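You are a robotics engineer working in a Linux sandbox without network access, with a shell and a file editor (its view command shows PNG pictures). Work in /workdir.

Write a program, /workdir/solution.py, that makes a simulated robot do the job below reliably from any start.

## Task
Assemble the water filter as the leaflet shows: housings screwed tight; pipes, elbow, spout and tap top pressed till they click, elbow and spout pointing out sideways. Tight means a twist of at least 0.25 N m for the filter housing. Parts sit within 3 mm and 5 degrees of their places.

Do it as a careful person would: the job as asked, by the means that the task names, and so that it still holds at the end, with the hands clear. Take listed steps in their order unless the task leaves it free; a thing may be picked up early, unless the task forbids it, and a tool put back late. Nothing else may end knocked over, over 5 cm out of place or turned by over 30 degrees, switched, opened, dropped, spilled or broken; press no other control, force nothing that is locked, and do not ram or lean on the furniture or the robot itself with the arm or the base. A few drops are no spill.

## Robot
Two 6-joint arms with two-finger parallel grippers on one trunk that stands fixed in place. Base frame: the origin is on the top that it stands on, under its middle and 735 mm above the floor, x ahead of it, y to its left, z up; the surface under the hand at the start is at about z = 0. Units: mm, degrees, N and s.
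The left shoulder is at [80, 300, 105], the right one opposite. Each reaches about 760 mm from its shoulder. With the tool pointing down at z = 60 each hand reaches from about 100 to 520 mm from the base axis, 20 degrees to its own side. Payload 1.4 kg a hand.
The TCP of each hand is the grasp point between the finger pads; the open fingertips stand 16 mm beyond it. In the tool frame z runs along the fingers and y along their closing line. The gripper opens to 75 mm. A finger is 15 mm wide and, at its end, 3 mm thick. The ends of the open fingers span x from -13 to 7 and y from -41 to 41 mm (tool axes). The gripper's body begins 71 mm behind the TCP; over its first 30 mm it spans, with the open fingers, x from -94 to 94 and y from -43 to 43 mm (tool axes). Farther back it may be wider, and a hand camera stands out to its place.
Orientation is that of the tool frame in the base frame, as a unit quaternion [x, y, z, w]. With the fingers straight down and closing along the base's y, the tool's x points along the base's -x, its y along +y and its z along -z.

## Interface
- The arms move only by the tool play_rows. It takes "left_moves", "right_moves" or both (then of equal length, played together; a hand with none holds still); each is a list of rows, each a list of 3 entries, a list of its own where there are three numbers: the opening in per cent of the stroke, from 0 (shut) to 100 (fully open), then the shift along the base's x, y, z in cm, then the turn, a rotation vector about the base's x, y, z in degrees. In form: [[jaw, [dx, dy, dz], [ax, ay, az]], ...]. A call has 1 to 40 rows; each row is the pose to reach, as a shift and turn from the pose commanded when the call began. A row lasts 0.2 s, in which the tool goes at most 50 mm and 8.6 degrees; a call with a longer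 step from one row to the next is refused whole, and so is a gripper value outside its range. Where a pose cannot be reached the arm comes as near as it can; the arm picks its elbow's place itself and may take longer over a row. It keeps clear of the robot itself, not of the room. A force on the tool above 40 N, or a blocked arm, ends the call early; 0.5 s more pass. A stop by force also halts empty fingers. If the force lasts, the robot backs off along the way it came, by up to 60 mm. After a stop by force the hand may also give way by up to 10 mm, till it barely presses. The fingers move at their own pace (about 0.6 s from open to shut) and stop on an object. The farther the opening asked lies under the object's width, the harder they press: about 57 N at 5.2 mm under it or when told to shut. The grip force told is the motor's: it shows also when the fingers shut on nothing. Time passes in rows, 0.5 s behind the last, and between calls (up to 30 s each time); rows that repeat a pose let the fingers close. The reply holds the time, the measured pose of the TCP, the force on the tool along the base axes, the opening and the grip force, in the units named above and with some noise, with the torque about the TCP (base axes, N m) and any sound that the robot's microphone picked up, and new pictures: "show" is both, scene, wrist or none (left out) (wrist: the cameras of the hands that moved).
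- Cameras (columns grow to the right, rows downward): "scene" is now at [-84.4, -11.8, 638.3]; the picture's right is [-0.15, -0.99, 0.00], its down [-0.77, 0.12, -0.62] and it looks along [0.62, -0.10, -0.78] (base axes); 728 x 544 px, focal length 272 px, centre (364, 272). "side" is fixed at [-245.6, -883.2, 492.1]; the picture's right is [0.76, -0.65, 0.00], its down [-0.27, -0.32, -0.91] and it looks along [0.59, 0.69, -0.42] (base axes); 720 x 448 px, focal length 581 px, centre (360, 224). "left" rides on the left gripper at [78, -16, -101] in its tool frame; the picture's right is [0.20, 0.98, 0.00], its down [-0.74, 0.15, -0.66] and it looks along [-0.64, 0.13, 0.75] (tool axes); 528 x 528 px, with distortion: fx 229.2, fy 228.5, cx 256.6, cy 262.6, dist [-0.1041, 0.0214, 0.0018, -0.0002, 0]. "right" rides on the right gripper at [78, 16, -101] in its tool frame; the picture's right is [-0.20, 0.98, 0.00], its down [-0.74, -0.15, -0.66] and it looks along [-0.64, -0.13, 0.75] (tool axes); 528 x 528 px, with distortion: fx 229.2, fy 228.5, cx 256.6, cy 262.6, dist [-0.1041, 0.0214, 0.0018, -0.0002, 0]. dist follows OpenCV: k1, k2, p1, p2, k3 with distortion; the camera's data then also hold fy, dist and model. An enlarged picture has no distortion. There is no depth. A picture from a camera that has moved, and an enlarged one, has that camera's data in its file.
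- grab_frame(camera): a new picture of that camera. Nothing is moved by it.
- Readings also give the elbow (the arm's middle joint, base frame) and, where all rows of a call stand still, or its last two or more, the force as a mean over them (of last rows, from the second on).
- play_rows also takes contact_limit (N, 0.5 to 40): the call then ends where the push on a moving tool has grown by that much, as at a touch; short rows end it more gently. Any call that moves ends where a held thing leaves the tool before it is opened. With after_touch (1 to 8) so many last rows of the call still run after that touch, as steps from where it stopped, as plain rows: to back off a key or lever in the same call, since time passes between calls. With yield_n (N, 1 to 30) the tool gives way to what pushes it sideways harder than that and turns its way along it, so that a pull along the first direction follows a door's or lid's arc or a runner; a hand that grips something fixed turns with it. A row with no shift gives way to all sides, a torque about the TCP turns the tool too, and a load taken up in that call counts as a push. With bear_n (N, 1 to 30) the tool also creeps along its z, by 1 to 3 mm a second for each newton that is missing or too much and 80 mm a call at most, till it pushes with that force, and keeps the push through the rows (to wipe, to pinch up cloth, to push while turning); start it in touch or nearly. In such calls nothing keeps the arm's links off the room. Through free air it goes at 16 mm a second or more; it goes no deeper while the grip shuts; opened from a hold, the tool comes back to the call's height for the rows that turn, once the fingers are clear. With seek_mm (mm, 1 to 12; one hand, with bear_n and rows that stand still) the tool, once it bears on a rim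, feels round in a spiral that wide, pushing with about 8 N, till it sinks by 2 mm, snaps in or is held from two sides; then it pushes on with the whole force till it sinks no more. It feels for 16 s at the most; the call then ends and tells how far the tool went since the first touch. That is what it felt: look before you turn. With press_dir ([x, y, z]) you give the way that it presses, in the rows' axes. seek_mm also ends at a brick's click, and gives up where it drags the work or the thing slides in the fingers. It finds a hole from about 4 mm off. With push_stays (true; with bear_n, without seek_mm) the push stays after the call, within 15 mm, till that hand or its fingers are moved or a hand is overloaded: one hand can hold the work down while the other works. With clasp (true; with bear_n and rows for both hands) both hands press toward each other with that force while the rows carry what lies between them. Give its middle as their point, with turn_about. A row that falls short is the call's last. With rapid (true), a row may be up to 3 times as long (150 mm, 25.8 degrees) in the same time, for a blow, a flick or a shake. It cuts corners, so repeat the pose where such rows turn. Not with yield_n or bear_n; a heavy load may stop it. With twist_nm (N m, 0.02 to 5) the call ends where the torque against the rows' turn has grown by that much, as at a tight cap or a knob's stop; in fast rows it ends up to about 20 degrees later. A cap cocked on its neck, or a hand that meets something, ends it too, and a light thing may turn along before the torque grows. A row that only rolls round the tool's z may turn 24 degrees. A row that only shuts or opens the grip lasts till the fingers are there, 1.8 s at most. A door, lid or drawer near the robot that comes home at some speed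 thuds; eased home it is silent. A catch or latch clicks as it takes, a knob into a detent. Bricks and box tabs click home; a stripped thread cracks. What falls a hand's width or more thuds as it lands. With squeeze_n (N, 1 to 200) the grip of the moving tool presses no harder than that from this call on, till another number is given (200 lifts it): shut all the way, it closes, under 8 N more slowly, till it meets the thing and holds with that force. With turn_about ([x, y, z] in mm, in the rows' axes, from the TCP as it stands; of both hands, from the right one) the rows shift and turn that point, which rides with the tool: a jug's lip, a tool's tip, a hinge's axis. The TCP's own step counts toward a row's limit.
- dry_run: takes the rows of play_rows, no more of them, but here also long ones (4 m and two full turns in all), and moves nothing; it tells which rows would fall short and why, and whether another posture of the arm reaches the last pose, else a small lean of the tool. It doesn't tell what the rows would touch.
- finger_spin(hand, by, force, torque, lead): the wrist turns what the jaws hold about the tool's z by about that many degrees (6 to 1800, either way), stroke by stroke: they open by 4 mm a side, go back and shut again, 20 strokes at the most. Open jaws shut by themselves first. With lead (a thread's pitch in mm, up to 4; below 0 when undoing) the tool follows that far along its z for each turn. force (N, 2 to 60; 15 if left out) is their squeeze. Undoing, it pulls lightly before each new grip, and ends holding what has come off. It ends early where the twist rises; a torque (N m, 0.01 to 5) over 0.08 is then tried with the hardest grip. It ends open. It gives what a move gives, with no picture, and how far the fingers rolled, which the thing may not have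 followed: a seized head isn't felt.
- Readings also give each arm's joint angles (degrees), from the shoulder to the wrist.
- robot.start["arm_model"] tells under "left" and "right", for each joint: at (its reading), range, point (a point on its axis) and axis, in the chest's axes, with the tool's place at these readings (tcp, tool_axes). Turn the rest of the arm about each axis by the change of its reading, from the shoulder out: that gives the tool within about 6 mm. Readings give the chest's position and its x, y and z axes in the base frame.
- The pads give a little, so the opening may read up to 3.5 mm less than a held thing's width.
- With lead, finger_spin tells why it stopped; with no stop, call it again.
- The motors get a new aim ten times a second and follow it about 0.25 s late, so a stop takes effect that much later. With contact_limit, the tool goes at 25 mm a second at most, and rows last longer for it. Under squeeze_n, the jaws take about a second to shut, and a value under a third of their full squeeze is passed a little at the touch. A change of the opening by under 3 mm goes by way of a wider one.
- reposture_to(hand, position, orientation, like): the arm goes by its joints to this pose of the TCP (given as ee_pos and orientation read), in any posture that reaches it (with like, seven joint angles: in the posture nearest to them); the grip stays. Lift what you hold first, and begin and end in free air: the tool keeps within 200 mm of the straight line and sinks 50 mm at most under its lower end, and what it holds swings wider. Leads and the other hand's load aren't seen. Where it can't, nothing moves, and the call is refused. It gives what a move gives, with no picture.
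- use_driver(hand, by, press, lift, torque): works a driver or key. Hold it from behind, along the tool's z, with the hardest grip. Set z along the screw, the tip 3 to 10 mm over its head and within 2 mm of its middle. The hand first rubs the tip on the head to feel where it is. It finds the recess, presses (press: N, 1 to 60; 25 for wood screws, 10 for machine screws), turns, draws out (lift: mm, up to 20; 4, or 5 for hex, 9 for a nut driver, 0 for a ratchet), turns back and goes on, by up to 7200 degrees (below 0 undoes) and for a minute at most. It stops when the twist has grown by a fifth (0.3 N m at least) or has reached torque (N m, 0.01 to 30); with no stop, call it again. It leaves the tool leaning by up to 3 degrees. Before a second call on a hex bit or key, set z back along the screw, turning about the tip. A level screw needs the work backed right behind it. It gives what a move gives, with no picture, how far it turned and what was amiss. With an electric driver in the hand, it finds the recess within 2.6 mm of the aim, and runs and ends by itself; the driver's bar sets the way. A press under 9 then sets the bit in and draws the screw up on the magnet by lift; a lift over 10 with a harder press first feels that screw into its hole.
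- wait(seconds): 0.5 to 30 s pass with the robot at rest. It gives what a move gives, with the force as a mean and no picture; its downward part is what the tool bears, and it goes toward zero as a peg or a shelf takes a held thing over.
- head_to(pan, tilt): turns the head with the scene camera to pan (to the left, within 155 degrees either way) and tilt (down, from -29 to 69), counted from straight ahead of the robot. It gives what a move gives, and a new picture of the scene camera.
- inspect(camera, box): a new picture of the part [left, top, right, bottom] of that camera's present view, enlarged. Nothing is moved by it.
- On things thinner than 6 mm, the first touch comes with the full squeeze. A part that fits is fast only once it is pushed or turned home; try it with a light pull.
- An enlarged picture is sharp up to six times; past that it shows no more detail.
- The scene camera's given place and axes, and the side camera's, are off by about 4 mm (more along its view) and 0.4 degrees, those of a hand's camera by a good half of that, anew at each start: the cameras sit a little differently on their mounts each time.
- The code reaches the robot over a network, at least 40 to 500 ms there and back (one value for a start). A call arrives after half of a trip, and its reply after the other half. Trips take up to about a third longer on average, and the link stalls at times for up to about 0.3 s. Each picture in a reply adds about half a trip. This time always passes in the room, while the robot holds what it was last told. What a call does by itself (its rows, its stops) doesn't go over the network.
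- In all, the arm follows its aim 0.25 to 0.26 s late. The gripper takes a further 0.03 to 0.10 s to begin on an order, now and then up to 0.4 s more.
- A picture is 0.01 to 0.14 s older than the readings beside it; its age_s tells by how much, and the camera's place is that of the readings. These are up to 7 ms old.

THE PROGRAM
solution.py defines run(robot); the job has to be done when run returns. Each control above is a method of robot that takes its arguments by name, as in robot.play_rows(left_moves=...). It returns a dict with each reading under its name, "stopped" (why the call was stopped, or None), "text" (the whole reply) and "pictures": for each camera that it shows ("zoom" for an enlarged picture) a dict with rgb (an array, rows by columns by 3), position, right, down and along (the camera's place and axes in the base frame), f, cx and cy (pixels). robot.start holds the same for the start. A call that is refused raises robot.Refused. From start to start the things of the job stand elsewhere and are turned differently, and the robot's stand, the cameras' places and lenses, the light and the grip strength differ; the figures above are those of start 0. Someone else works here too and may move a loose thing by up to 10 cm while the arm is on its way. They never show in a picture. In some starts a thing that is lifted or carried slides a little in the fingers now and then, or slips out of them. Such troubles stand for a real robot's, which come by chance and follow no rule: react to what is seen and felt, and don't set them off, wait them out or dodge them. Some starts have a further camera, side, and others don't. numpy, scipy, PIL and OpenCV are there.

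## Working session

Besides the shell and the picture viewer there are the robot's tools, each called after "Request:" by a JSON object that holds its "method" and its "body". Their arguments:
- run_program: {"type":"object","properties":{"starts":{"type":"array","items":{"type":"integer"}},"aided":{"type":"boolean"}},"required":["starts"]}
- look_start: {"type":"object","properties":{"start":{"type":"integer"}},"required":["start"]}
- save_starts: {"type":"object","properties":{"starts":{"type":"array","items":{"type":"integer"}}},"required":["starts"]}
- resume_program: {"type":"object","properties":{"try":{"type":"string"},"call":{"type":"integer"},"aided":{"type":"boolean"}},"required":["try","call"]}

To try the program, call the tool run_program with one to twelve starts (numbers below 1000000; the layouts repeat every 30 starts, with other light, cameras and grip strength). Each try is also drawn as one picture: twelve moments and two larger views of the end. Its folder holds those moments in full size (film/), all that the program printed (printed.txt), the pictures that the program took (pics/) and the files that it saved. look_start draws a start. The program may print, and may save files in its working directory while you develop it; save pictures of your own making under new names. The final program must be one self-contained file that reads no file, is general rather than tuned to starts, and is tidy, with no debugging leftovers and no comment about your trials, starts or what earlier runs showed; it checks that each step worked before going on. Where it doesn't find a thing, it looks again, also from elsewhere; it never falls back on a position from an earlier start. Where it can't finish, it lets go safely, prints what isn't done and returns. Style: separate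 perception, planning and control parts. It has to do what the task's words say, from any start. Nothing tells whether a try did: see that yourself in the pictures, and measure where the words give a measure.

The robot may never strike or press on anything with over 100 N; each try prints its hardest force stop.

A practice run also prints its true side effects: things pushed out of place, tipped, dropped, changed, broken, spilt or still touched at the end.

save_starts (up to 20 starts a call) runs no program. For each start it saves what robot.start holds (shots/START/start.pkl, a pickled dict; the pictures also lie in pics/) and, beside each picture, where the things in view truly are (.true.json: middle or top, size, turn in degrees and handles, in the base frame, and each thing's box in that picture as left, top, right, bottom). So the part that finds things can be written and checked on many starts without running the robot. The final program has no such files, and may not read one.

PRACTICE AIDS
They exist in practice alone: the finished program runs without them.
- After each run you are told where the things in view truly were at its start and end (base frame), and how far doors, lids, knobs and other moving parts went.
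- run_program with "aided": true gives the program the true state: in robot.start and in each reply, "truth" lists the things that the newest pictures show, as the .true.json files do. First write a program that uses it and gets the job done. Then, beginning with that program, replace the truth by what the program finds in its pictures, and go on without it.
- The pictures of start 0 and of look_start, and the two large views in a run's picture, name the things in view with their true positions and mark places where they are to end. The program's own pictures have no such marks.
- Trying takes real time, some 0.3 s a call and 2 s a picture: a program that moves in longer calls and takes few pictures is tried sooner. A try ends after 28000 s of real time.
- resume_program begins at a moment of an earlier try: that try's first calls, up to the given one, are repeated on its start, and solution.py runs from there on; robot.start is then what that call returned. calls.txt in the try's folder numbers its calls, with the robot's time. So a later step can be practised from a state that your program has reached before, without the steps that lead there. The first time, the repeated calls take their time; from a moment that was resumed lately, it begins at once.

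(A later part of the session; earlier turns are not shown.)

```bash
cd /workdir; cat src/s90_job.py
```

```text
from s85_hands import *  #DEV

# ======================================================================================
# CONTROL, THE JOB: the leaflet's steps one after the other, and what to do when one goes wrong.
# ======================================================================================

TROUBLES_PER_STEP = 14
MOVES_PER_STEP = 40
LONGEST_JOB = 4500.0
HEAD_TILTS = (52.0, 45.0, 59.0)


class Job:
    def __init__(self, robot):
        self.hands = Hands(robot)
        self.arms, self.eyes = self.hands.arms, self.hands.eyes
        self.robot = robot
        self.failed_seatings, self.never_found, self.trouble, self.last_stop, self.searched = 0, 0, None, None, False

    @property
    def world(self):
        return self.eyes.world

    def begin(self, head_tilt):
        self.hands.rise()
        self.eyes.survey(self.eyes.first_survey(head_tilt))
        for arm in self.arms.values():
            self.attempt(self.hands.calibrate, arm)
        all_found = lambda: not missing_parts(self.world, CLEAR)
        self.attempt(self.hands.search, Survey(self.world, self.eyes.head, False), [kind for kind, _ in STEPS], all_found)
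        self.never_found = sum(missing_parts(self.world).values())
        return True

    def attempt(self, action, *arguments):
        """Returns what the action returns, or None after trouble."""
        try:
            return action(*arguments)
        except (Trouble, self.robot.Refused) as trouble:
            log(" TROUBLE", trouble, now())  #DEV
            self.trouble = trouble
            return None

    def look_round(self):
        for arm in self.arms.values():
            self.hands.park(arm)
        self.eyes.survey(on_base=True)

    # ---- choosing what to carry ----

    def find(self, kind):
        """Searches till a loose part of a kind is seen clearly. Once the whole table has been searched, one that
        shows faintly even from close by will do."""
        world, hands = self.world, self.hands
        found = lambda: world.loose(kind, CLEAR)
        for part in world.loose(kind):
            if part.doubt != CLEAR and part.misses > 1:
                world.refute(part)
        if not found():
            hands.verify([kind])
        for _ in range(2):
            if not found() and not (self.searched and world.loose(kind)):
                self.look_round()
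                hands.search(Survey(world, self.eyes.head, True), [kind], found)
                self.searched = True
            if world.loose(kind):
                return
            world.refuted = [entry for entry in world.refuted if entry[0] is not kind]
            world.parts = [part for part in world.parts if part.doubt == CLEAR]
        raise Trouble(f"no {kind.name} is to be found")

    def cheapest(self, choices, slack):
        """Of some parts with their goals, the one that is easiest to carry, with its goal and its first leg."""
        routes = [(part, goal, Router(self.world, self.arms, part, goal, slack=slack).best()) for part, goal in choices]
        cost = lambda part, _, leg: leg.cost + 8.0 * (part.doubt + len(self.world.burdens(part))) + 4.0 * part.misses
        return min((route for route in routes if route[2] is not None), default=None, key=lambda route: cost(*route))

    def unburdened(self, route, slack):
        """A part is first freed of what lies on it and, if it is hard to see or to take, of what lies against it."""
        part, world = route[0], self.world
        on_top = [(near, None) for near in world.burdens(part) if part not in world.burdens(near)]
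        freeing = self.cheapest(on_top, slack) or self.cheapest(on_top, slack + 2.0)
        if freeing is not None:
            log("  burden", freeing[0].kind.name, freeing[0].middle)  #DEV
            return freeing
        if part.doubt == UNCLEAR or part.misses > 1:
            freeing = self.cheapest([(near, None) for near in world.touching(part)], slack)
            if freeing is not None:
                part.doubt, part.misses = min(part.doubt, UNCHECKED), 0
                return freeing
        return route

    def choose(self, kind, target):
        """The part to carry next, where to (None: out of the way), and the first leg. The margins are cut only
        as far as need be."""
        world = self.world
        intruders = world.intruders(kind, target)
        if not intruders:
            self.find(kind)
        choices = [(part, target if part.kind is kind else None) for part in intruders[:1] or world.loose(kind)]
        for slack in (0.0, 2.0, 4.0):
            route = self.cheapest(choices, slack)
            if route is not None:
                return self.unburdened(route, slack)
            for blocker in (blocker for choice in choices if slack for blocker in blockers(world, self.arms, *choice, slack)):
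                route = self.cheapest([(blocker, None)], 0.0) or self.cheapest([(blocker, None)], slack)
                log("  blocker", blocker.kind.name, blocker.middle, slack, route is not None)  #DEV
                if route is not None:
                    return route
        world.shunned = []
        for part, _ in choices:
            self.hands.examine(self.hands.nearest_arm(part.middle), part)
        raise Trouble(f"there is no way to bring the {kind.name} to its place")

    def onward(self, goal):
        """The next leg for the part in the hand, as it truly lies in the fingers."""
        hands, legs = self.hands, []
        router = lambda goal, slack: Router(self.world, self.arms, hands.held, goal, hands.holding(), slack=slack)
        for slack in (1.5, 3.0, 4.5):
            legs += filter(None, [router(goal, slack).best()])
            if legs and (legs[-1].final or goal is None):
                return legs[-1]
        if legs or goal is not None:
            return legs[0] if legs else self.onward(None)
        leg = router(None, 1.5).set_down_anyhow(hands.holder.hand)
        log("  anyhow", leg and leg.cost)  #DEV
        if leg is None:
            raise Trouble(f"there is nowhere to put the {hands.held.kind.name}")
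        return leg

    # ---- one step of the leaflet ----

    def carry(self, kind, place):
        """Carries a part one leg nearer to the place."""
        hands, world = self.hands, self.world
        if hands.held is None:
            part, goal, leg = self.choose(kind, world.base @ place)
            if self.last_stop is not None and goal is not None and leg.cost > self.last_stop.cost - 2.0:
                world.shunned.append(self.last_stop.target @ self.last_stop.T)
            self.last_stop, self.failed_seatings = None, 0
            hands.pick(part, hands.approach(part, leg, goal))
        else:
            seen = hands.seems_held(SLIPPED_GRIP)
            goal = place if seen and hands.held.kind is kind and self.failed_seatings < 2 else None
        if not hands.check_held():
            raise Trouble(f"the {kind.name} has slipped out of the fingers")
        part, leg = hands.held, self.onward(None if goal is None else world.base @ place)
        log("  onward", leg.cost, "final" if leg.final else "stop", leg.target[:3, 3], leg.target[2, :3])  #DEV
        self.failed_seatings += 1
        self.last_stop = None if leg.final or goal is None else leg
        with hands.shunning(leg.target @ leg.T):
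            if not leg.seated:
                return hands.put_down(leg)
            hands.seat(leg)
        if leg.final:
            part.place = pose(hands.place[:3, :3], place[:3, 3])
        hands.let_go()

    def confirm(self, part):
        """Looks whether a part sits in its place, from a second side if need be. If not, it counts as loose again."""
        arm = min(self.arms.values(), key=lambda arm: norm(arm.tool[:3, 3] - part.middle))
        self.hands.calibration.loosen_base((1.5, 1.5, 0.3), (0.2, 0.2, 0.5))
        if part.kind.finish == "click":
            well, seen = self.points_right(part) if part.kind in POINTERS else (True, None)
        else:
            well, seen = self.eyes.sits_well(arm, part) if norm(arm.tool[:3, 3] - part.middle) < 200.0 else (False, None)
            if not well and self.hands.view_from_elsewhere(arm, part, [arm.eye]):
                well, seen = self.eyes.sits_well(arm, part)
        part.finished = well
        if not well:
            part.place = None
            if seen is None:
                self.world.parts.remove(part)
            else:
                part.T = seen
            raise Trouble(f"the {part.kind.name} does not sit in its place")

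    def points_right(self, part):
        """Whether a part that has clicked points where it should, unless two looks from above deny it; and its pose."""
        hands, angles = self.hands, []
        from_low = lambda eye: ramp(unit(eye - part.middle)[2], 0.9, 0.5)
        for arm in self.arms.values():
            hands.park(arm)
        for view in hands.witnesses(part.kind, part.T, from_low, True, [hands.nearest_arm(part.middle)] * 2):
            angles += [angle for angle in [self.eyes.turned_by(view, part)] if angle is not None]
            if len(angles) == 2 or (angles and abs(angles[0]) < 3.0 * DEG):
                break
        allowed = (4.0 if part.kind is SPOUT else 5.0) * DEG
        astray = len(angles) == 2 and abs(np.mean(angles)) > max(allowed, np.ptp(angles))
        return not astray, part.T @ turn(2, np.mean(angles or 0.0))

    def occupant(self, kind, place):
        return next((part for part in self.world.parts if part.kind is kind and part.place is not None
                     and norm(part.place[:3, 3] - place[:3, 3]) < 5.0), None)

    def advance(self, kind, place):
        """Does the next thing that a step needs."""
        part = self.occupant(kind, place)
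        if part is None:
            self.carry(kind, place)
        elif kind is HOUSING:
            self.hands.screw(part)
        else:
            self.confirm(part)
        return True

    def recover(self):
        """After trouble: gets the hands clear, and takes stock."""
        hands = self.hands
        for arm in self.arms.values():
            arm.synchronise()
        if hands.check_held() and hands.place is not None:
            if hands.holder.clicked():
                hands.held.place = hands.place
                hands.let_go()
            elif norm(hands.offset()[:2]) < 15.0 and hands.offset()[2] < hands.held.kind.hover:
                hands.withdraw(hands.held.kind.hover)
        hands.place = None
        self.failed_seatings += isinstance(self.trouble, Misfit)
        self.look_round()
        if hands.held is None:
            self.account_for_parts()
        return True

    def account_for_parts(self):
        """Searches for parts that have gone missing: they might lie in the way."""
        missing = lambda: sum(missing_parts(self.world).values())
        allowed, self.never_found = self.never_found, missing()
        if missing() > allowed:
            self.hands.search(Survey(self.world, self.eyes.head, True), list(missing_parts(self.world)), lambda: missing() <= allowed)
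            self.never_found = missing()

    def fit(self, kind, place):
        """Does one step of the leaflet. Returns whether it is done."""
        troubles, self.world.shunned, self.last_stop, self.searched = 0, [], None, False
        for _ in range(MOVES_PER_STEP):
            if not self.attempt(self.advance, kind, place):
                troubles += 1
                self.attempt(self.recover)
            part = self.occupant(kind, place)
            if part is not None and part.finished:
                return True
            if troubles == TROUBLES_PER_STEP or max(arm.time for arm in self.arms.values()) > LONGEST_JOB:
                break
        return False

    def leave(self):
        """Puts down what is held, and takes both hands out of the way."""
        hands = self.hands
        for _ in range(3):
            if hands.check_held():
                self.attempt(lambda: hands.put_down(self.onward(None)))
        if hands.held is not None:
            self.attempt(hands.let_go)
        for arm in self.arms.values():
            self.attempt(hands.park, arm)


def run(robot):
    job, left = Job(robot), list(STEPS)
    if any(job.attempt(job.begin, tilt) for tilt in HEAD_TILTS):
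        while left and job.fit(*left[0]):
            left.pop(0)
        job.leave()
    if left:
        print(f"Stopped because {job.trouble}. Not fitted: " + ", ".join(kind.name for kind, _ in left))
    else:
        print("The water filter is assembled.")
```

```bash
cd /workdir; cat src/s40_finding.py
```

```text
from s30_vision import *  #DEV

# ======================================================================================
# PERCEPTION, HIGH LEVEL: the model of the table, and finding things in pictures.
# ======================================================================================

FAINT = 0.68
# How far a sighting is in doubt: clear, faint and not yet looked at from close by, or faint even from there.
CLEAR, UNCHECKED, UNCLEAR = range(3)


class Part:
    """One part: loose, held, or in a place on the base. T is its pose in the robot's frame.
    finished: nothing is left to do to it. wound: by how much it has been screwed on. misses: failed tries to take it."""

    def __init__(self, kind, T, doubt=CLEAR):
        self.kind, self.T, self.doubt, self.place, self.held = kind, T, doubt, None, False
        self.finished, self.wound, self.misses = False, 0.0, 0

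    @property
    def middle(self):
        return apply(self.T, self.kind.shape.middle)

    def solid(self):
        return self.kind.body.moved(self.T)

    def screen(self):
        return self.kind.shape.opaque.moved(self.T)


class World:
    """What is known of the things on the table. holders: the pose of the board as a hand last saw its holders.
    refuted: (kind, point) of sightings that a close look did not bear out. shunned: tool poses that gave trouble."""

    def __init__(self, board):
        self.board, self.holders, self.base, self.parts = board, board, None, []
        self.refuted, self.shunned = [], []
        self.fixed = [TABLE_BLOCK] + ROBOT_SOLIDS + [solid.moved(board) for solid in BOARD_SOLIDS]
        self.floors = [TABLE_BLOCK, self.fixed[1 + len(ROBOT_SOLIDS)]]
        self.fittings = ROBOT_SOLIDS + [solid.moved(board) for solid in BOARD_SOLIDS[1:-2]]

    def set_base(self, T):
        self.base = T
        for part in self.parts:
            if part.place is not None:
                part.T = T @ part.place

    def standing(self, without=()):
        return [part for part in self.parts if not part.held and part not in without]

    def loose(self, kind=None, doubt=UNCLEAR):
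        return [part for part in self.standing() if part.place is None and kind in (None, part.kind) and part.doubt <= doubt]

    def refute(self, part):
        self.parts.remove(part)
        self.refuted.append((part.kind, part.middle))

    def touching(self, part):
        """The loose parts that lie against a part."""
        skin = apply(part.T, part.kind.hull)
        return [near for near in self.loose() if near is not part and near.solid().distance(skin).min() < 5.0]

    def burdens(self, part):
        """The loose parts that would be lifted along with a part."""
        swept = apply(part.T, part.kind.hull) + np.arange(0.0, 45.0, 3.0)[:, None, None] * EZ
        others = [near for near in self.loose() if near is not part and norm(near.middle - part.middle) < 200.0]
        gaps = [near.solid().distance(swept.reshape(-1, 3)).reshape(len(swept), -1).min(1) for near in others]
        return [near for near, gap in zip(others, gaps) if gap.min() < min(gap[0] - 1.0, -2.0)]

    def base_solids(self):
        return [] if self.base is None else [BASE_BLOCK.moved(self.base), BASE.rods.moved(self.base)]

    def obstacles(self, without=()):
        return Obstacles(self.fixed + self.base_solids() + [part.solid() for part in self.standing(without)])

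    def screens(self, without=(), base=True):
        """The solids that can hide something."""
        solids = [part.screen() for part in self.standing(without)]
        return solids + self.fittings[-4:] + (self.base_solids() if base else [])

    def familiar(self, without=()):
        """The solids whose edges are accounted for."""
        return (self.fittings + [BOARD_RIM.moved(self.board), BASE_RIM.moved(self.base), BASE.rods.moved(self.base)]
                + [part.solid() for part in self.standing(without) if part.doubt == CLEAR])

    def floor(self, points):
        """The height of the table or of the board under points."""
        low, high = BOARD_BLOCK.bounds()
        local = points[..., :2] - self.board[:2, 3]
        return BOARD_TOP * ((local > low[:2]) & (local < high[:2])).all(-1)

    def over_base(self, points):
        return (np.abs(apply(inverse(self.base), points)[..., :2]) < BASE_BLOCK.bounds()[1][:2]).all(-1)

    def fixture(self, on_base):
        return self.base if on_base else self.holders

    def fixture_screens(self, on_base):
        return self.screens(base=False) if on_base else [part.screen() for part in self.standing()] + self.base_solids()

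    def sockets(self, kind):
        return ([self.base @ socket for socket in BASE_SOCKETS.get(kind, [])]
                + [self.holders @ socket for socket in BOARD_SOCKETS.get(kind, [])])

    def socket_under(self, part):
        """The pose of a loose part that stands in a socket, turned as it is; None if it does not."""
        for socket in self.sockets(part.kind):
            local = inverse(socket) @ part.T
            if norm(local[:3, 3] * (1.0, 1.0, 0.5)) < 7.0 and local[2, 2] > 0.9:
                return socket @ turn(2, math.atan2(local[1, 0] - local[0, 1], local[0, 0] + local[1, 1]))

    def intruders(self, kind, place):
        """The loose parts in the room that a part needs on its way down into a place."""
        column = np.concatenate([apply(lifted(place, rise * EZ), kind.hull) for rise in (0.0, kind.hover / 2, kind.hover)])
        return [part for part in self.loose() if part.solid().distance(column).min() < 1.0]

    def settled(self, part):
        """The pose in which a part comes to rest when it is let go in a socket or just over the table."""
        socketed, T = self.socket_under(part), part.kind.levelled(part.T)
        if socketed is not None:
            return socketed
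        return lifted(T, (self.floor(part.middle) - apply(T, part.kind.corners)[:, 2].min()) * EZ)

    def on_table(self, points, margin=0.0):
        local = points[..., :2] - self.board[:2, 3]
        return (points[..., 0] > 20.0) & (local[..., 0] < 370.0) & (np.abs(local[..., 1]) < TABLE_HALF_WIDTH - margin)


def from_above(view, height, low, high, step):
    """The colours of a level plane as a map (rows along x), and where on it each cell lies."""
    x, y = np.meshgrid(np.arange(low[0], high[0], step), np.arange(low[1], high[1], step), indexing="ij")
    cells = np.stack([x, y, np.full_like(x, height)], -1)
    return sample(view.colours(), view.project(cells)), cells


def rough_board(view):
    """The board is the tan rectangle on the grey table."""
    colours, cells = from_above(view, BOARD_TOP, (60, -1000), (700, 1000), 4.0)
    tan = np.log((colours[..., 0] + 5) / (colours[..., 2] + 5))
    tan = np.where(np.abs(tan) > 0.55, 0.0, tan).astype(np.float32)
    low, high = BOARD_BLOCK.bounds()
    rim, depth, width = 10, 70, round((high[1] - low[1]) / 4)
    pattern = np.full((rim + depth, width + 2 * rim), -1.0, np.float32)
    pattern[rim:, rim:-rim] = 0.0
    pattern[rim:, rim:-rim] = -pattern.sum() / (depth * width)
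    match = cv2.filter2D(tan, -1, pattern, anchor=(0, 0))[:-rim - depth, :-width - 2 * rim]
    row, column = np.unravel_index(match.argmax(), match.shape)
    return pose(position=cells[row + rim, column + rim] - (low[0] + 2, low[1] + 2, 0))


def white_balance(view, board):
    """The leaflet's paper tells the colour of the light."""
    across, up = np.meshgrid(np.linspace(-430, -30, 40), np.linspace(0.05, 0.6, 12))
    paper = np.stack([177 + 153 * up, across, 264 * up], -1).reshape(1, -1, 3)
    colours = sample(view.colours(), view.project(apply(board, paper[0]))[None])[0]
    white = np.median(colours[colours.sum(1) >= np.median(colours.sum(1))], 0)
    return np.clip(white / white[1], 0.85, 1.15)


def measure_board(views, rough):
    """Fits the board, which is level and square to the robot. Returns its pose and the correction of the camera."""
    seen, _ = fit_pose(rough, lambda T: [Outline(v, BOARD, T) for v in views], rough, information(12.0, 0.6),
                       widths=(14.0, 9.0, 6.0, 3.0, 1.5, 1.0))
    eye = pose(position=views[0].eye)
    board = eye @ pose(seen[:3, :3].T) @ inverse(eye) @ seen
    board[2, 3] = BOARD_TOP
    return board, board @ inverse(seen)


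def quality(outlines, slack=1.5):
    """The share of outlines that lies on edges, and the evidence (mm of edge) that this gives."""
    found, length = sum(outline.tally(slack) for outline in outlines) + np.array([0.0, 1e-6])
    return found / length, found - 0.3 * length


def base_guesses(view, world):
    """Likely poses of the base, a white slab with dark necks, in a view of the whole table."""
    step, size = 4.0, 101
    top = world.board[:3, 3] + (0, 0, BASE_HEIGHT)
    colours, cells = from_above(view, top[2], top[:2] - (400, 700), top[:2] + (370, 700), step)
    white = np.log(colours.min(-1) + 10) + np.log(0.6 + 0.4 * tint_likeness(colours, NEUTRAL))
    flat = cells.reshape(-1, 3)
    unseen = view.covered(world.fittings[:6]).astype(np.float32)
    unseen = (sample(unseen, view.project(cells)) > 0) | ~world.on_table(flat).reshape(white.shape)
    white = np.where(unseen, np.median(white[~unseen]), white).astype(np.float32)
    grid = np.stack(np.meshgrid(*[(np.arange(size) - size // 2) * step] * 2, indexing="ij"), -1)
    guesses = []
    for yaw in np.arange(0, 360, 5) * DEG:
        local = grid @ turn(2, yaw)[:2, :2]
        border = (np.abs(local) - (165, 70)).max(-1)
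        necks = np.min([norm(local - xy) for xy in NECKS], 0) < 22
        light, dark = (border < -3) & ~necks, (border > 8) & (border < 28)
        pattern = light / light.sum() - 0.6 * dark / dark.sum() - 0.4 * necks / necks.sum()
        match = cv2.filter2D(white, -1, pattern.astype(np.float32), borderType=cv2.BORDER_REPLICATE)
        guesses.append((match.max(), pose(position=flat[match.argmax()]) @ turn(2, yaw)))
    guesses.sort(key=lambda guess: -guess[0])
    chosen = []
    for _, T in guesses:
        if all(norm(difference(T, C) * (1, 1, 1, 150, 150, 150)) > 35 for C in chosen):
            chosen.append(T)
    return chosen[:4] + [chosen[0] @ turn(2, math.pi)]


def fit_base(views, world, T, firmness, widths):
    screens = world.screens(base=False)
    outlines_at = lambda T: [Outline(view, BASE, T, screens) for view in views]
    T, gained = fit_pose(T, outlines_at, T, firmness, widths)
    return T, gained, quality(outlines_at(T))


def find_base(wide, views, world):
    """The pose of the base, or None."""
    firmness, halves = information((15.0, 15.0, 2.0), (1.2, 1.2, 5.0)), [view.halved() for view in views]
    fits = [fit_base(halves, world, T, firmness, (8.0, 5.0, 3.0, 1.5)) for T in base_guesses(wide, world)]
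    T, _, (share, _) = fit_base(views, world, max(fits, key=lambda fit: fit[2][1])[0], firmness, (3.0, 1.5, 1.0))
    return T if share > 0.4 else None


@functools.lru_cache(maxsize=None)
def attitudes(kind):
    """The ways in which a loose part may be turned about its middle, closely enough for a search:
    the number of the rest or lean, the rotation, and the height of the middle."""
    shape, chosen = search_shape(kind), []
    count = 4 * int(np.clip(round(shape.reach / 6), 3, 15))
    for group, rest in enumerate(kind.rests[:1] if kind is SPOUT else kind.rests + kind.leans):
        for T in turn(2, np.arange(count) * 2 * math.pi / count) @ rest @ pose(position=-shape.middle):
            if all(kind.apart(T, C)[1] > 1.2 * math.pi / count for g, C, _ in chosen if g == group):
                chosen.append((group, T, -apply(T, shape.skin)[:, 2].min()))
    return chosen


def search_shape(kind):
    return SPOUT_STEM if kind is SPOUT else kind.shape


def search_maps(view, kind, known):
    """The view's edges as far as they could be those of the part."""
    maps = view.edge_maps(2)
    if kind.colour in VIVID:
        width = 2 * round((9.0 if kind is PIPE else 1.0) / view.table_scale()) + 5
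        likeness = np.where(known, 0.0, view.tint(kind.colour)).astype(np.float32)
        maps = (maps * (0.2 + 0.8 * cv2.dilate(likeness, np.ones((width, width), np.uint8)))).astype(np.uint8)
    return np.where(known, np.uint8(70), maps)


def standing_at(view, world, attitude, pixel):
    """The pose of a part that has its middle at a pixel and stands on the base, the board or the table."""
    _, T, height = attitude
    high = view.on_plane(pixel, height + world.base[2, 3])[0]
    if world.over_base(high):
        return lifted(T, high)
    return lifted(T, view.on_plane(pixel, height + world.floor(view.on_plane(pixel, height + BOARD_TOP)[0]))[0])


def likely_spots(view, kind, world, known, region, count):
    """Where the part's outline fits the view's edges best: scores and points. known and region are masks."""
    shape, maps = search_shape(kind), search_maps(view, kind, known)
    width, span = (max(3, round(min(shape.reach, most) / view.table_scale())) for most in (32.0, 52.0))
    density = lambda mask, half=width: cv2.blur((mask & ~known).astype(np.float32), (2 * half + 1,) * 2)
    if kind.colour in VIVID:
        region = region & (density(view.tint(kind.colour) > 0.5, span) > 0.03)
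    else:
        region = region & (density(maps.max(0) > 110) > 0.1) & (density(view.tint(kind.colour) > 0.5) > 0.2)
    stride = 2 if shape.reach < 40 else 3
    pixels = np.argwhere(region[::stride, ::stride])[:, ::-1] * stride
    cells = (pixels // 122) @ (1, 100)
    scores, choices, ways = np.zeros(len(pixels)), np.zeros(len(pixels), int), attitudes(kind)
    for name in np.unique(cells):
        members = np.nonzero(cells == name)[0]
        centre = pixels[members].mean(0).round()
        for k, way in enumerate(ways):
            outline = Outline(view, shape, standing_at(view, world, way, centre), None, max(3.5, shape.reach / 10))
            found = outline.search(pixels[members] - centre, maps)
            choices[members[found > scores[members]]] = k
            scores[members] = np.maximum(scores[members], found)
    spots = []
    while len(spots) < count and len(scores) and scores.max() > 0.3:
        k = scores.argmax()
        spots.append((scores[k], apply(standing_at(view, world, ways[choices[k]], pixels[k]), shape.middle)))
        scores[norm(pixels - pixels[k]) < 0.5 * width + 2] = 0.0
    return spots


def come_to_rest(kind, T, eye, ground):
    """The part moved along the line of sight to the lowest place where it is clear of the ground."""
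    skin = apply(T, kind.shape.skin)
    skin = skin[np.argsort(skin[:, 2])[:300]] if kind is not SPOUT else skin[::3]
    ray = eye - skin.mean(0)
    ray = ray / max(ray[2], 0.2 * norm(ray))
    rises = -skin[:, 2].min() / ray[2] + np.arange(0.0, 62.0, 2.0)
    for lot in (rises[:12], rises[12:]):
        gaps = ground.gaps(skin + lot[:, None, None] * ray, far=2.0).min(1)
        if gaps.max() > -1.2:
            k = np.argmax(gaps > -1.2)
            return lifted(T, ray * (lot[k] - gaps[k]))
    return lifted(T, ray * (rises[0] + BOARD_TOP))


def best_views(views, point, reach, count):
    """The views that have a point farthest inside them."""
    room = [min(view.project(point).min(), (view.size - view.project(point)).min()) * view.pixel_size(point)
            - 200.0 * view.hidden(point[None])[0] for view in views]
    return [views[k] for k in np.argsort(room)[::-1][:count] if room[k] > -0.5 * reach - 200.0]


class Resting:
    """Fits a kind of part, as it rests among the things of the world, to a view. A fit is its pose, the share of
    its outline seen, and the evidence. without: known parts that may be this very part."""

    def __init__(self, view, kind, world, without=()):
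        self.view, self.kind = view, kind
        self.ground, self.screens = world.obstacles(without), world.screens(without)
        self.familiar = view.covered(world.familiar(without), int(np.clip(2.0 / view.table_scale(), 2, 8)))

    def novelty(self, outline):
        """The share of the edges under an outline that no known thing accounts for."""
        found = outline.support() * outline.lengths()
        x, y = np.round(outline.pixels).astype(int).T
        return found[~self.familiar[y, x]].sum() / (found.sum() + 1e-6)

    def shows_colour(self, T):
        """Whether the part's own colour, if it has a vivid one, shows where it is thought to lie."""
        region = self.view.covered([self.kind.body.moved(T)], 4) & ~self.familiar
        return self.kind.colour in VIVID and (self.view.tint(self.kind.colour)[region] > 0.5).sum() > 0.08 * region.sum() + 30

    def fit(self, T, tilt, widths=((3.0, 2.0), (1.5, 1.0)), shape=None):
        """The fit from a rough pose, which may be tilted by about so many degrees."""
        view, kind, shape = self.view, self.kind, shape or self.kind.shape
        centred = pose(position=shape.middle)
        outlines_at = lambda M: [Outline(view, shape, M @ inverse(centred), self.screens)]
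        expected = T
        for stage in widths:
            M = come_to_rest(kind, T, view.eye, self.ground) @ centred
            firmness = information((8.0, 8.0, 1.5), 1.0, frame_along(view.eye - M[:3, 3]))
            firmness[3:, 3:] = information(1.0, (tilt, tilt, 15.0))[3:, 3:]
            T = fit_pose(M, outlines_at, pose(expected[:3, :3], M[:3, 3]), firmness, stage)[0] @ inverse(centred)
        outline, = outlines_at(T @ centred)
        share, evidence = quality([outline])
        sunk = self.ground.gaps(apply(T, kind.hull)).min()
        trust = (np.interp(outline.share, (0.0, 0.3, 0.55), (0.0, 0.75, 1.0)) * ramp(sunk, -8.0, -4.0)
                 * np.interp(self.novelty(outline), (0.25, 0.6), (0.6, 1.0)))
        if kind is TRIM:
            # Seen edge-on it is a colourless rectangle, which any straight lines pass for.
            trust *= ramp(abs(T[:3, 2] @ unit(view.eye - T[:3, 3])), 0.15, 0.4)
        return T, share * trust, min(evidence, evidence * trust)

    def levelled(self, fit):
        """A fit in which the part lies flat, unless the one given is clearly better."""
        flat = self.kind.levelled(fit[0])
        if self.kind.apart(flat, fit[0])[1] > 22 * DEG:
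            return fit
        T, share, evidence = self.fit(flat, 0.3)
        return (T, max(share, fit[1]), max(evidence, fit[2])) if share > 0.9 * fit[1] else fit

    def socketed(self, socket, turns=np.arange(0, 360, 12)):
        """The fit of a part that stands in a socket, with a little play, and is turned by about one of some angles."""
        view, shape, maps = self.view, self.kind.shape, self.view.edge_maps(3)
        outlines_at = lambda T: [Outline(view, shape, T, self.screens)]
        shifts = np.array(list(itertools.product(range(-6, 7, 2), repeat=2)))
        starts = sorted(socket @ turn(2, turns * DEG), key=lambda T: -outlines_at(T)[0].search(shifts, maps).max())
        poses = [fit_pose(T, outlines_at, T, information(1.0, (2.0, 2.0, 20.0)), (6.0, 4.0, 2.5, 1.5, 1.0))[0] for T in starts[:4]]
        return max(((T, *quality(outlines_at(T))) for T in poses), key=lambda fit: fit[2])

    def with_hook(self, T):
        """With the spout's stem found, tries its hook all the way round."""
        maps, tried = self.view.edge_maps(3), []
        shifts = np.array(list(itertools.product(range(-6, 7, 2), repeat=2)))
        for roll in np.arange(0, 360, 12) * DEG:
            rolled = T @ turn(2, roll)
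            for pitch in {0.0, math.asin(np.clip(-rolled[2, 0] * 0.42 - rolled[2, 2], 0.0, 1.0))}:
                C = nudged(rolled, np.r_[0, 0, 0, pitch * unit(np.cross(rolled[:3, 2], EZ))])
                tried.append((Outline(self.view, SPOUT.shape, C, self.screens).search(shifts, maps).max(), C))
        tried.sort(key=lambda entry: -entry[0])
        return max((self.fit(C, 8.0, ((6.0, 3.0), (2.0, 1.2))) for _, C in tried[:4]), key=lambda fit: fit[2])


def coarsened(view, scale):
    """The view halved until a pixel on the table is about so many millimetres wide."""
    while view.table_scale() < scale:
        view = view.halved()
    return view


class Finder:
    """Looks for parts in a set of views, and on top of the base only if told to."""

    def __init__(self, views, world, on_base=False):
        self.views, self.world, self.on_base = views, world, bool(on_base)
        self.small = [coarsened(view, 0.9) for view in views]

    def spots(self, kind, count, known, near):
        found = []
        for view in self.small:
            grid = np.stack(np.meshgrid(*(np.arange(0, n, 4) for n in view.size)), -1)
            region = self.world.on_table(view.on_plane(grid, 25.0))
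            if near is not None:
                region &= norm(np.cross(view.rays(grid), near[0] - view.eye)) < near[1]
            region = np.kron(region.reshape(grid.shape[:2]), np.ones((4, 4), bool))[:view.size[1], :view.size[0]]
            if region.any():
                found += likely_spots(view, kind, self.world, view.covered(known + view.screens, 1), region, count)
        chosen = []
        for _, point in sorted(found, key=lambda spot: -spot[0]):
            if all(norm(np.cross(unit(point - self.views[0].eye), point - c)) > 9.0 for c in chosen):
                chosen.append(point)
        return chosen[:count]

    def identify(self, resting, point, known):
        """The best fit of a part round a point."""
        view, kind, shape = resting.view, resting.kind, search_shape(resting.kind)
        maps = view.made(("search", kind.name), lambda: search_maps(view, kind, view.covered(known, 0)))
        span = np.arange(-5, 6) * max(1, round(1.3 / view.pixel_size(point)))
        shifts, centre, best = np.array(list(itertools.product(span, span))), view.project(point), {}
        for way in attitudes(kind):
            outline = Outline(view, shape, standing_at(view, self.world, way, centre), None, max(4.0, shape.reach / 7))
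            found = outline.search(shifts, maps)
            best.setdefault(way[0], []).append((found.max(), centre + shifts[found.argmax()], way))
        ranked = [sorted(group, key=lambda entry: -entry[0]) for group in best.values()]
        tried = sorted((entry for group in ranked for entry in group[:2]), key=lambda entry: -entry[0])
        fits = []
        for score, pixel, way in tried[:4] + [entry for entry in tried[4:] if entry[2][0] == 0][:1]:
            if score >= 0.7 * tried[0][0]:
                T, stable = standing_at(view, self.world, way, pixel), way[0] < len(kind.rests)
                T, share, evidence = resting.fit(T, 4.0 if stable else 12.0, shape=shape)
                fits.append((T, share, evidence - (0.0 if stable else 4.0 + 0.08 * abs(evidence))))
        fit = max(fits, key=lambda fit: fit[2])
        if kind is SPOUT and fit[1] > 0.22:
            fit = resting.with_hook(fit[0])
        return resting.levelled(fit) if fit[1] > 0.25 else fit

    def candidates(self, kind, count, near=None, without=()):
        """Fits of a part, best first. near: (point, radius) narrows the search."""
        world = self.world
        known = world.fittings + world.base_solids()[self.on_base:] + [part.screen() for part in world.standing(without)]
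        rims = [BOARD_RIM.moved(world.board), BASE_RIM.moved(world.base)] * (kind.colour not in VIVID)
        resting = functools.lru_cache(maxsize=None)(lambda view: Resting(view, kind, world, without))
        fits = [self.identify(resting(view), point, known) for point in self.spots(kind, count, known + rims, near)
                for view in best_views(self.views, point, search_shape(kind).reach, 1)]
        fits += [resting(view).socketed(socket) for socket in world.sockets(kind)
                 if near is None or norm(apply(socket, kind.shape.middle) - near[0]) < near[1] + kind.shape.reach
                 for view in best_views(self.views, apply(socket, kind.shape.middle), 0.0, 1)]
        for view in self.views:
            view.release("search")
        return sorted((fit for fit in fits if fit[1] > FAINT * kind.sure), key=lambda fit: -fit[2])

    def add(self, kind, wanted, doubt, near):
        """Enters up to so many further parts of a kind into the world. Clear ones oust those in doubt."""
        world = self.world
        weaker = [part for part in world.loose() if part.doubt > doubt == CLEAR]
        for T, share, _ in self.candidates(kind, 3 + 3 * wanted, near, weaker):
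            part = Part(kind, T, CLEAR if share > kind.sure else UNCHECKED)
            refuted = sum(k is kind and norm(point - part.middle) < max(15.0, 0.6 * kind.shape.reach) for k, point in world.refuted)
            ousted = [known for known in world.standing() if coincide(part, known)]
            if wanted and part.doubt <= doubt and refuted <= (part.doubt == CLEAR) and all(known in weaker for known in ousted):
                part.share = share  #DEV
                world.parts = [known for known in world.parts if known not in ousted] + [part]
                wanted -= 1
        if not wanted and doubt == CLEAR:
            world.parts = [part for part in world.parts if part.kind is not kind or part not in weaker]

    def add_missing(self, near=None):
        """Clear sightings go first, so that a poor match of one kind cannot take the place of another."""
        for doubt in (CLEAR, UNCHECKED):
            for kind, wanted in missing_parts(self.world, doubt).items():
                self.add(kind, wanted, doubt, near)


def coincide(part, known):
    """Whether a part would take up the room of another."""
    if part.kind is known.kind and norm(part.middle - known.middle) < 0.7 * min(part.kind.shape.reach, 40.0):
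        return True
    return (known.solid().distance(apply(part.T, part.kind.hull)) < -0.5).mean() > 0.12


def missing_parts(world, doubt=UNCLEAR):
    """How many parts of each kind are not accounted for with at most some doubt, the most telling kinds first."""
    counts = {kind: sum(k is kind for k, _ in STEPS) - sum(part.kind is kind and part.doubt <= doubt for part in world.parts)
              for kind in (HOUSING, RESIN, RING, ELBOW, PIPE, TAP, SEDIMENT, CARBON, SPOUT, TRIM, GUIDE)}
    return {kind: count for kind, count in counts.items() if count > 0}
```

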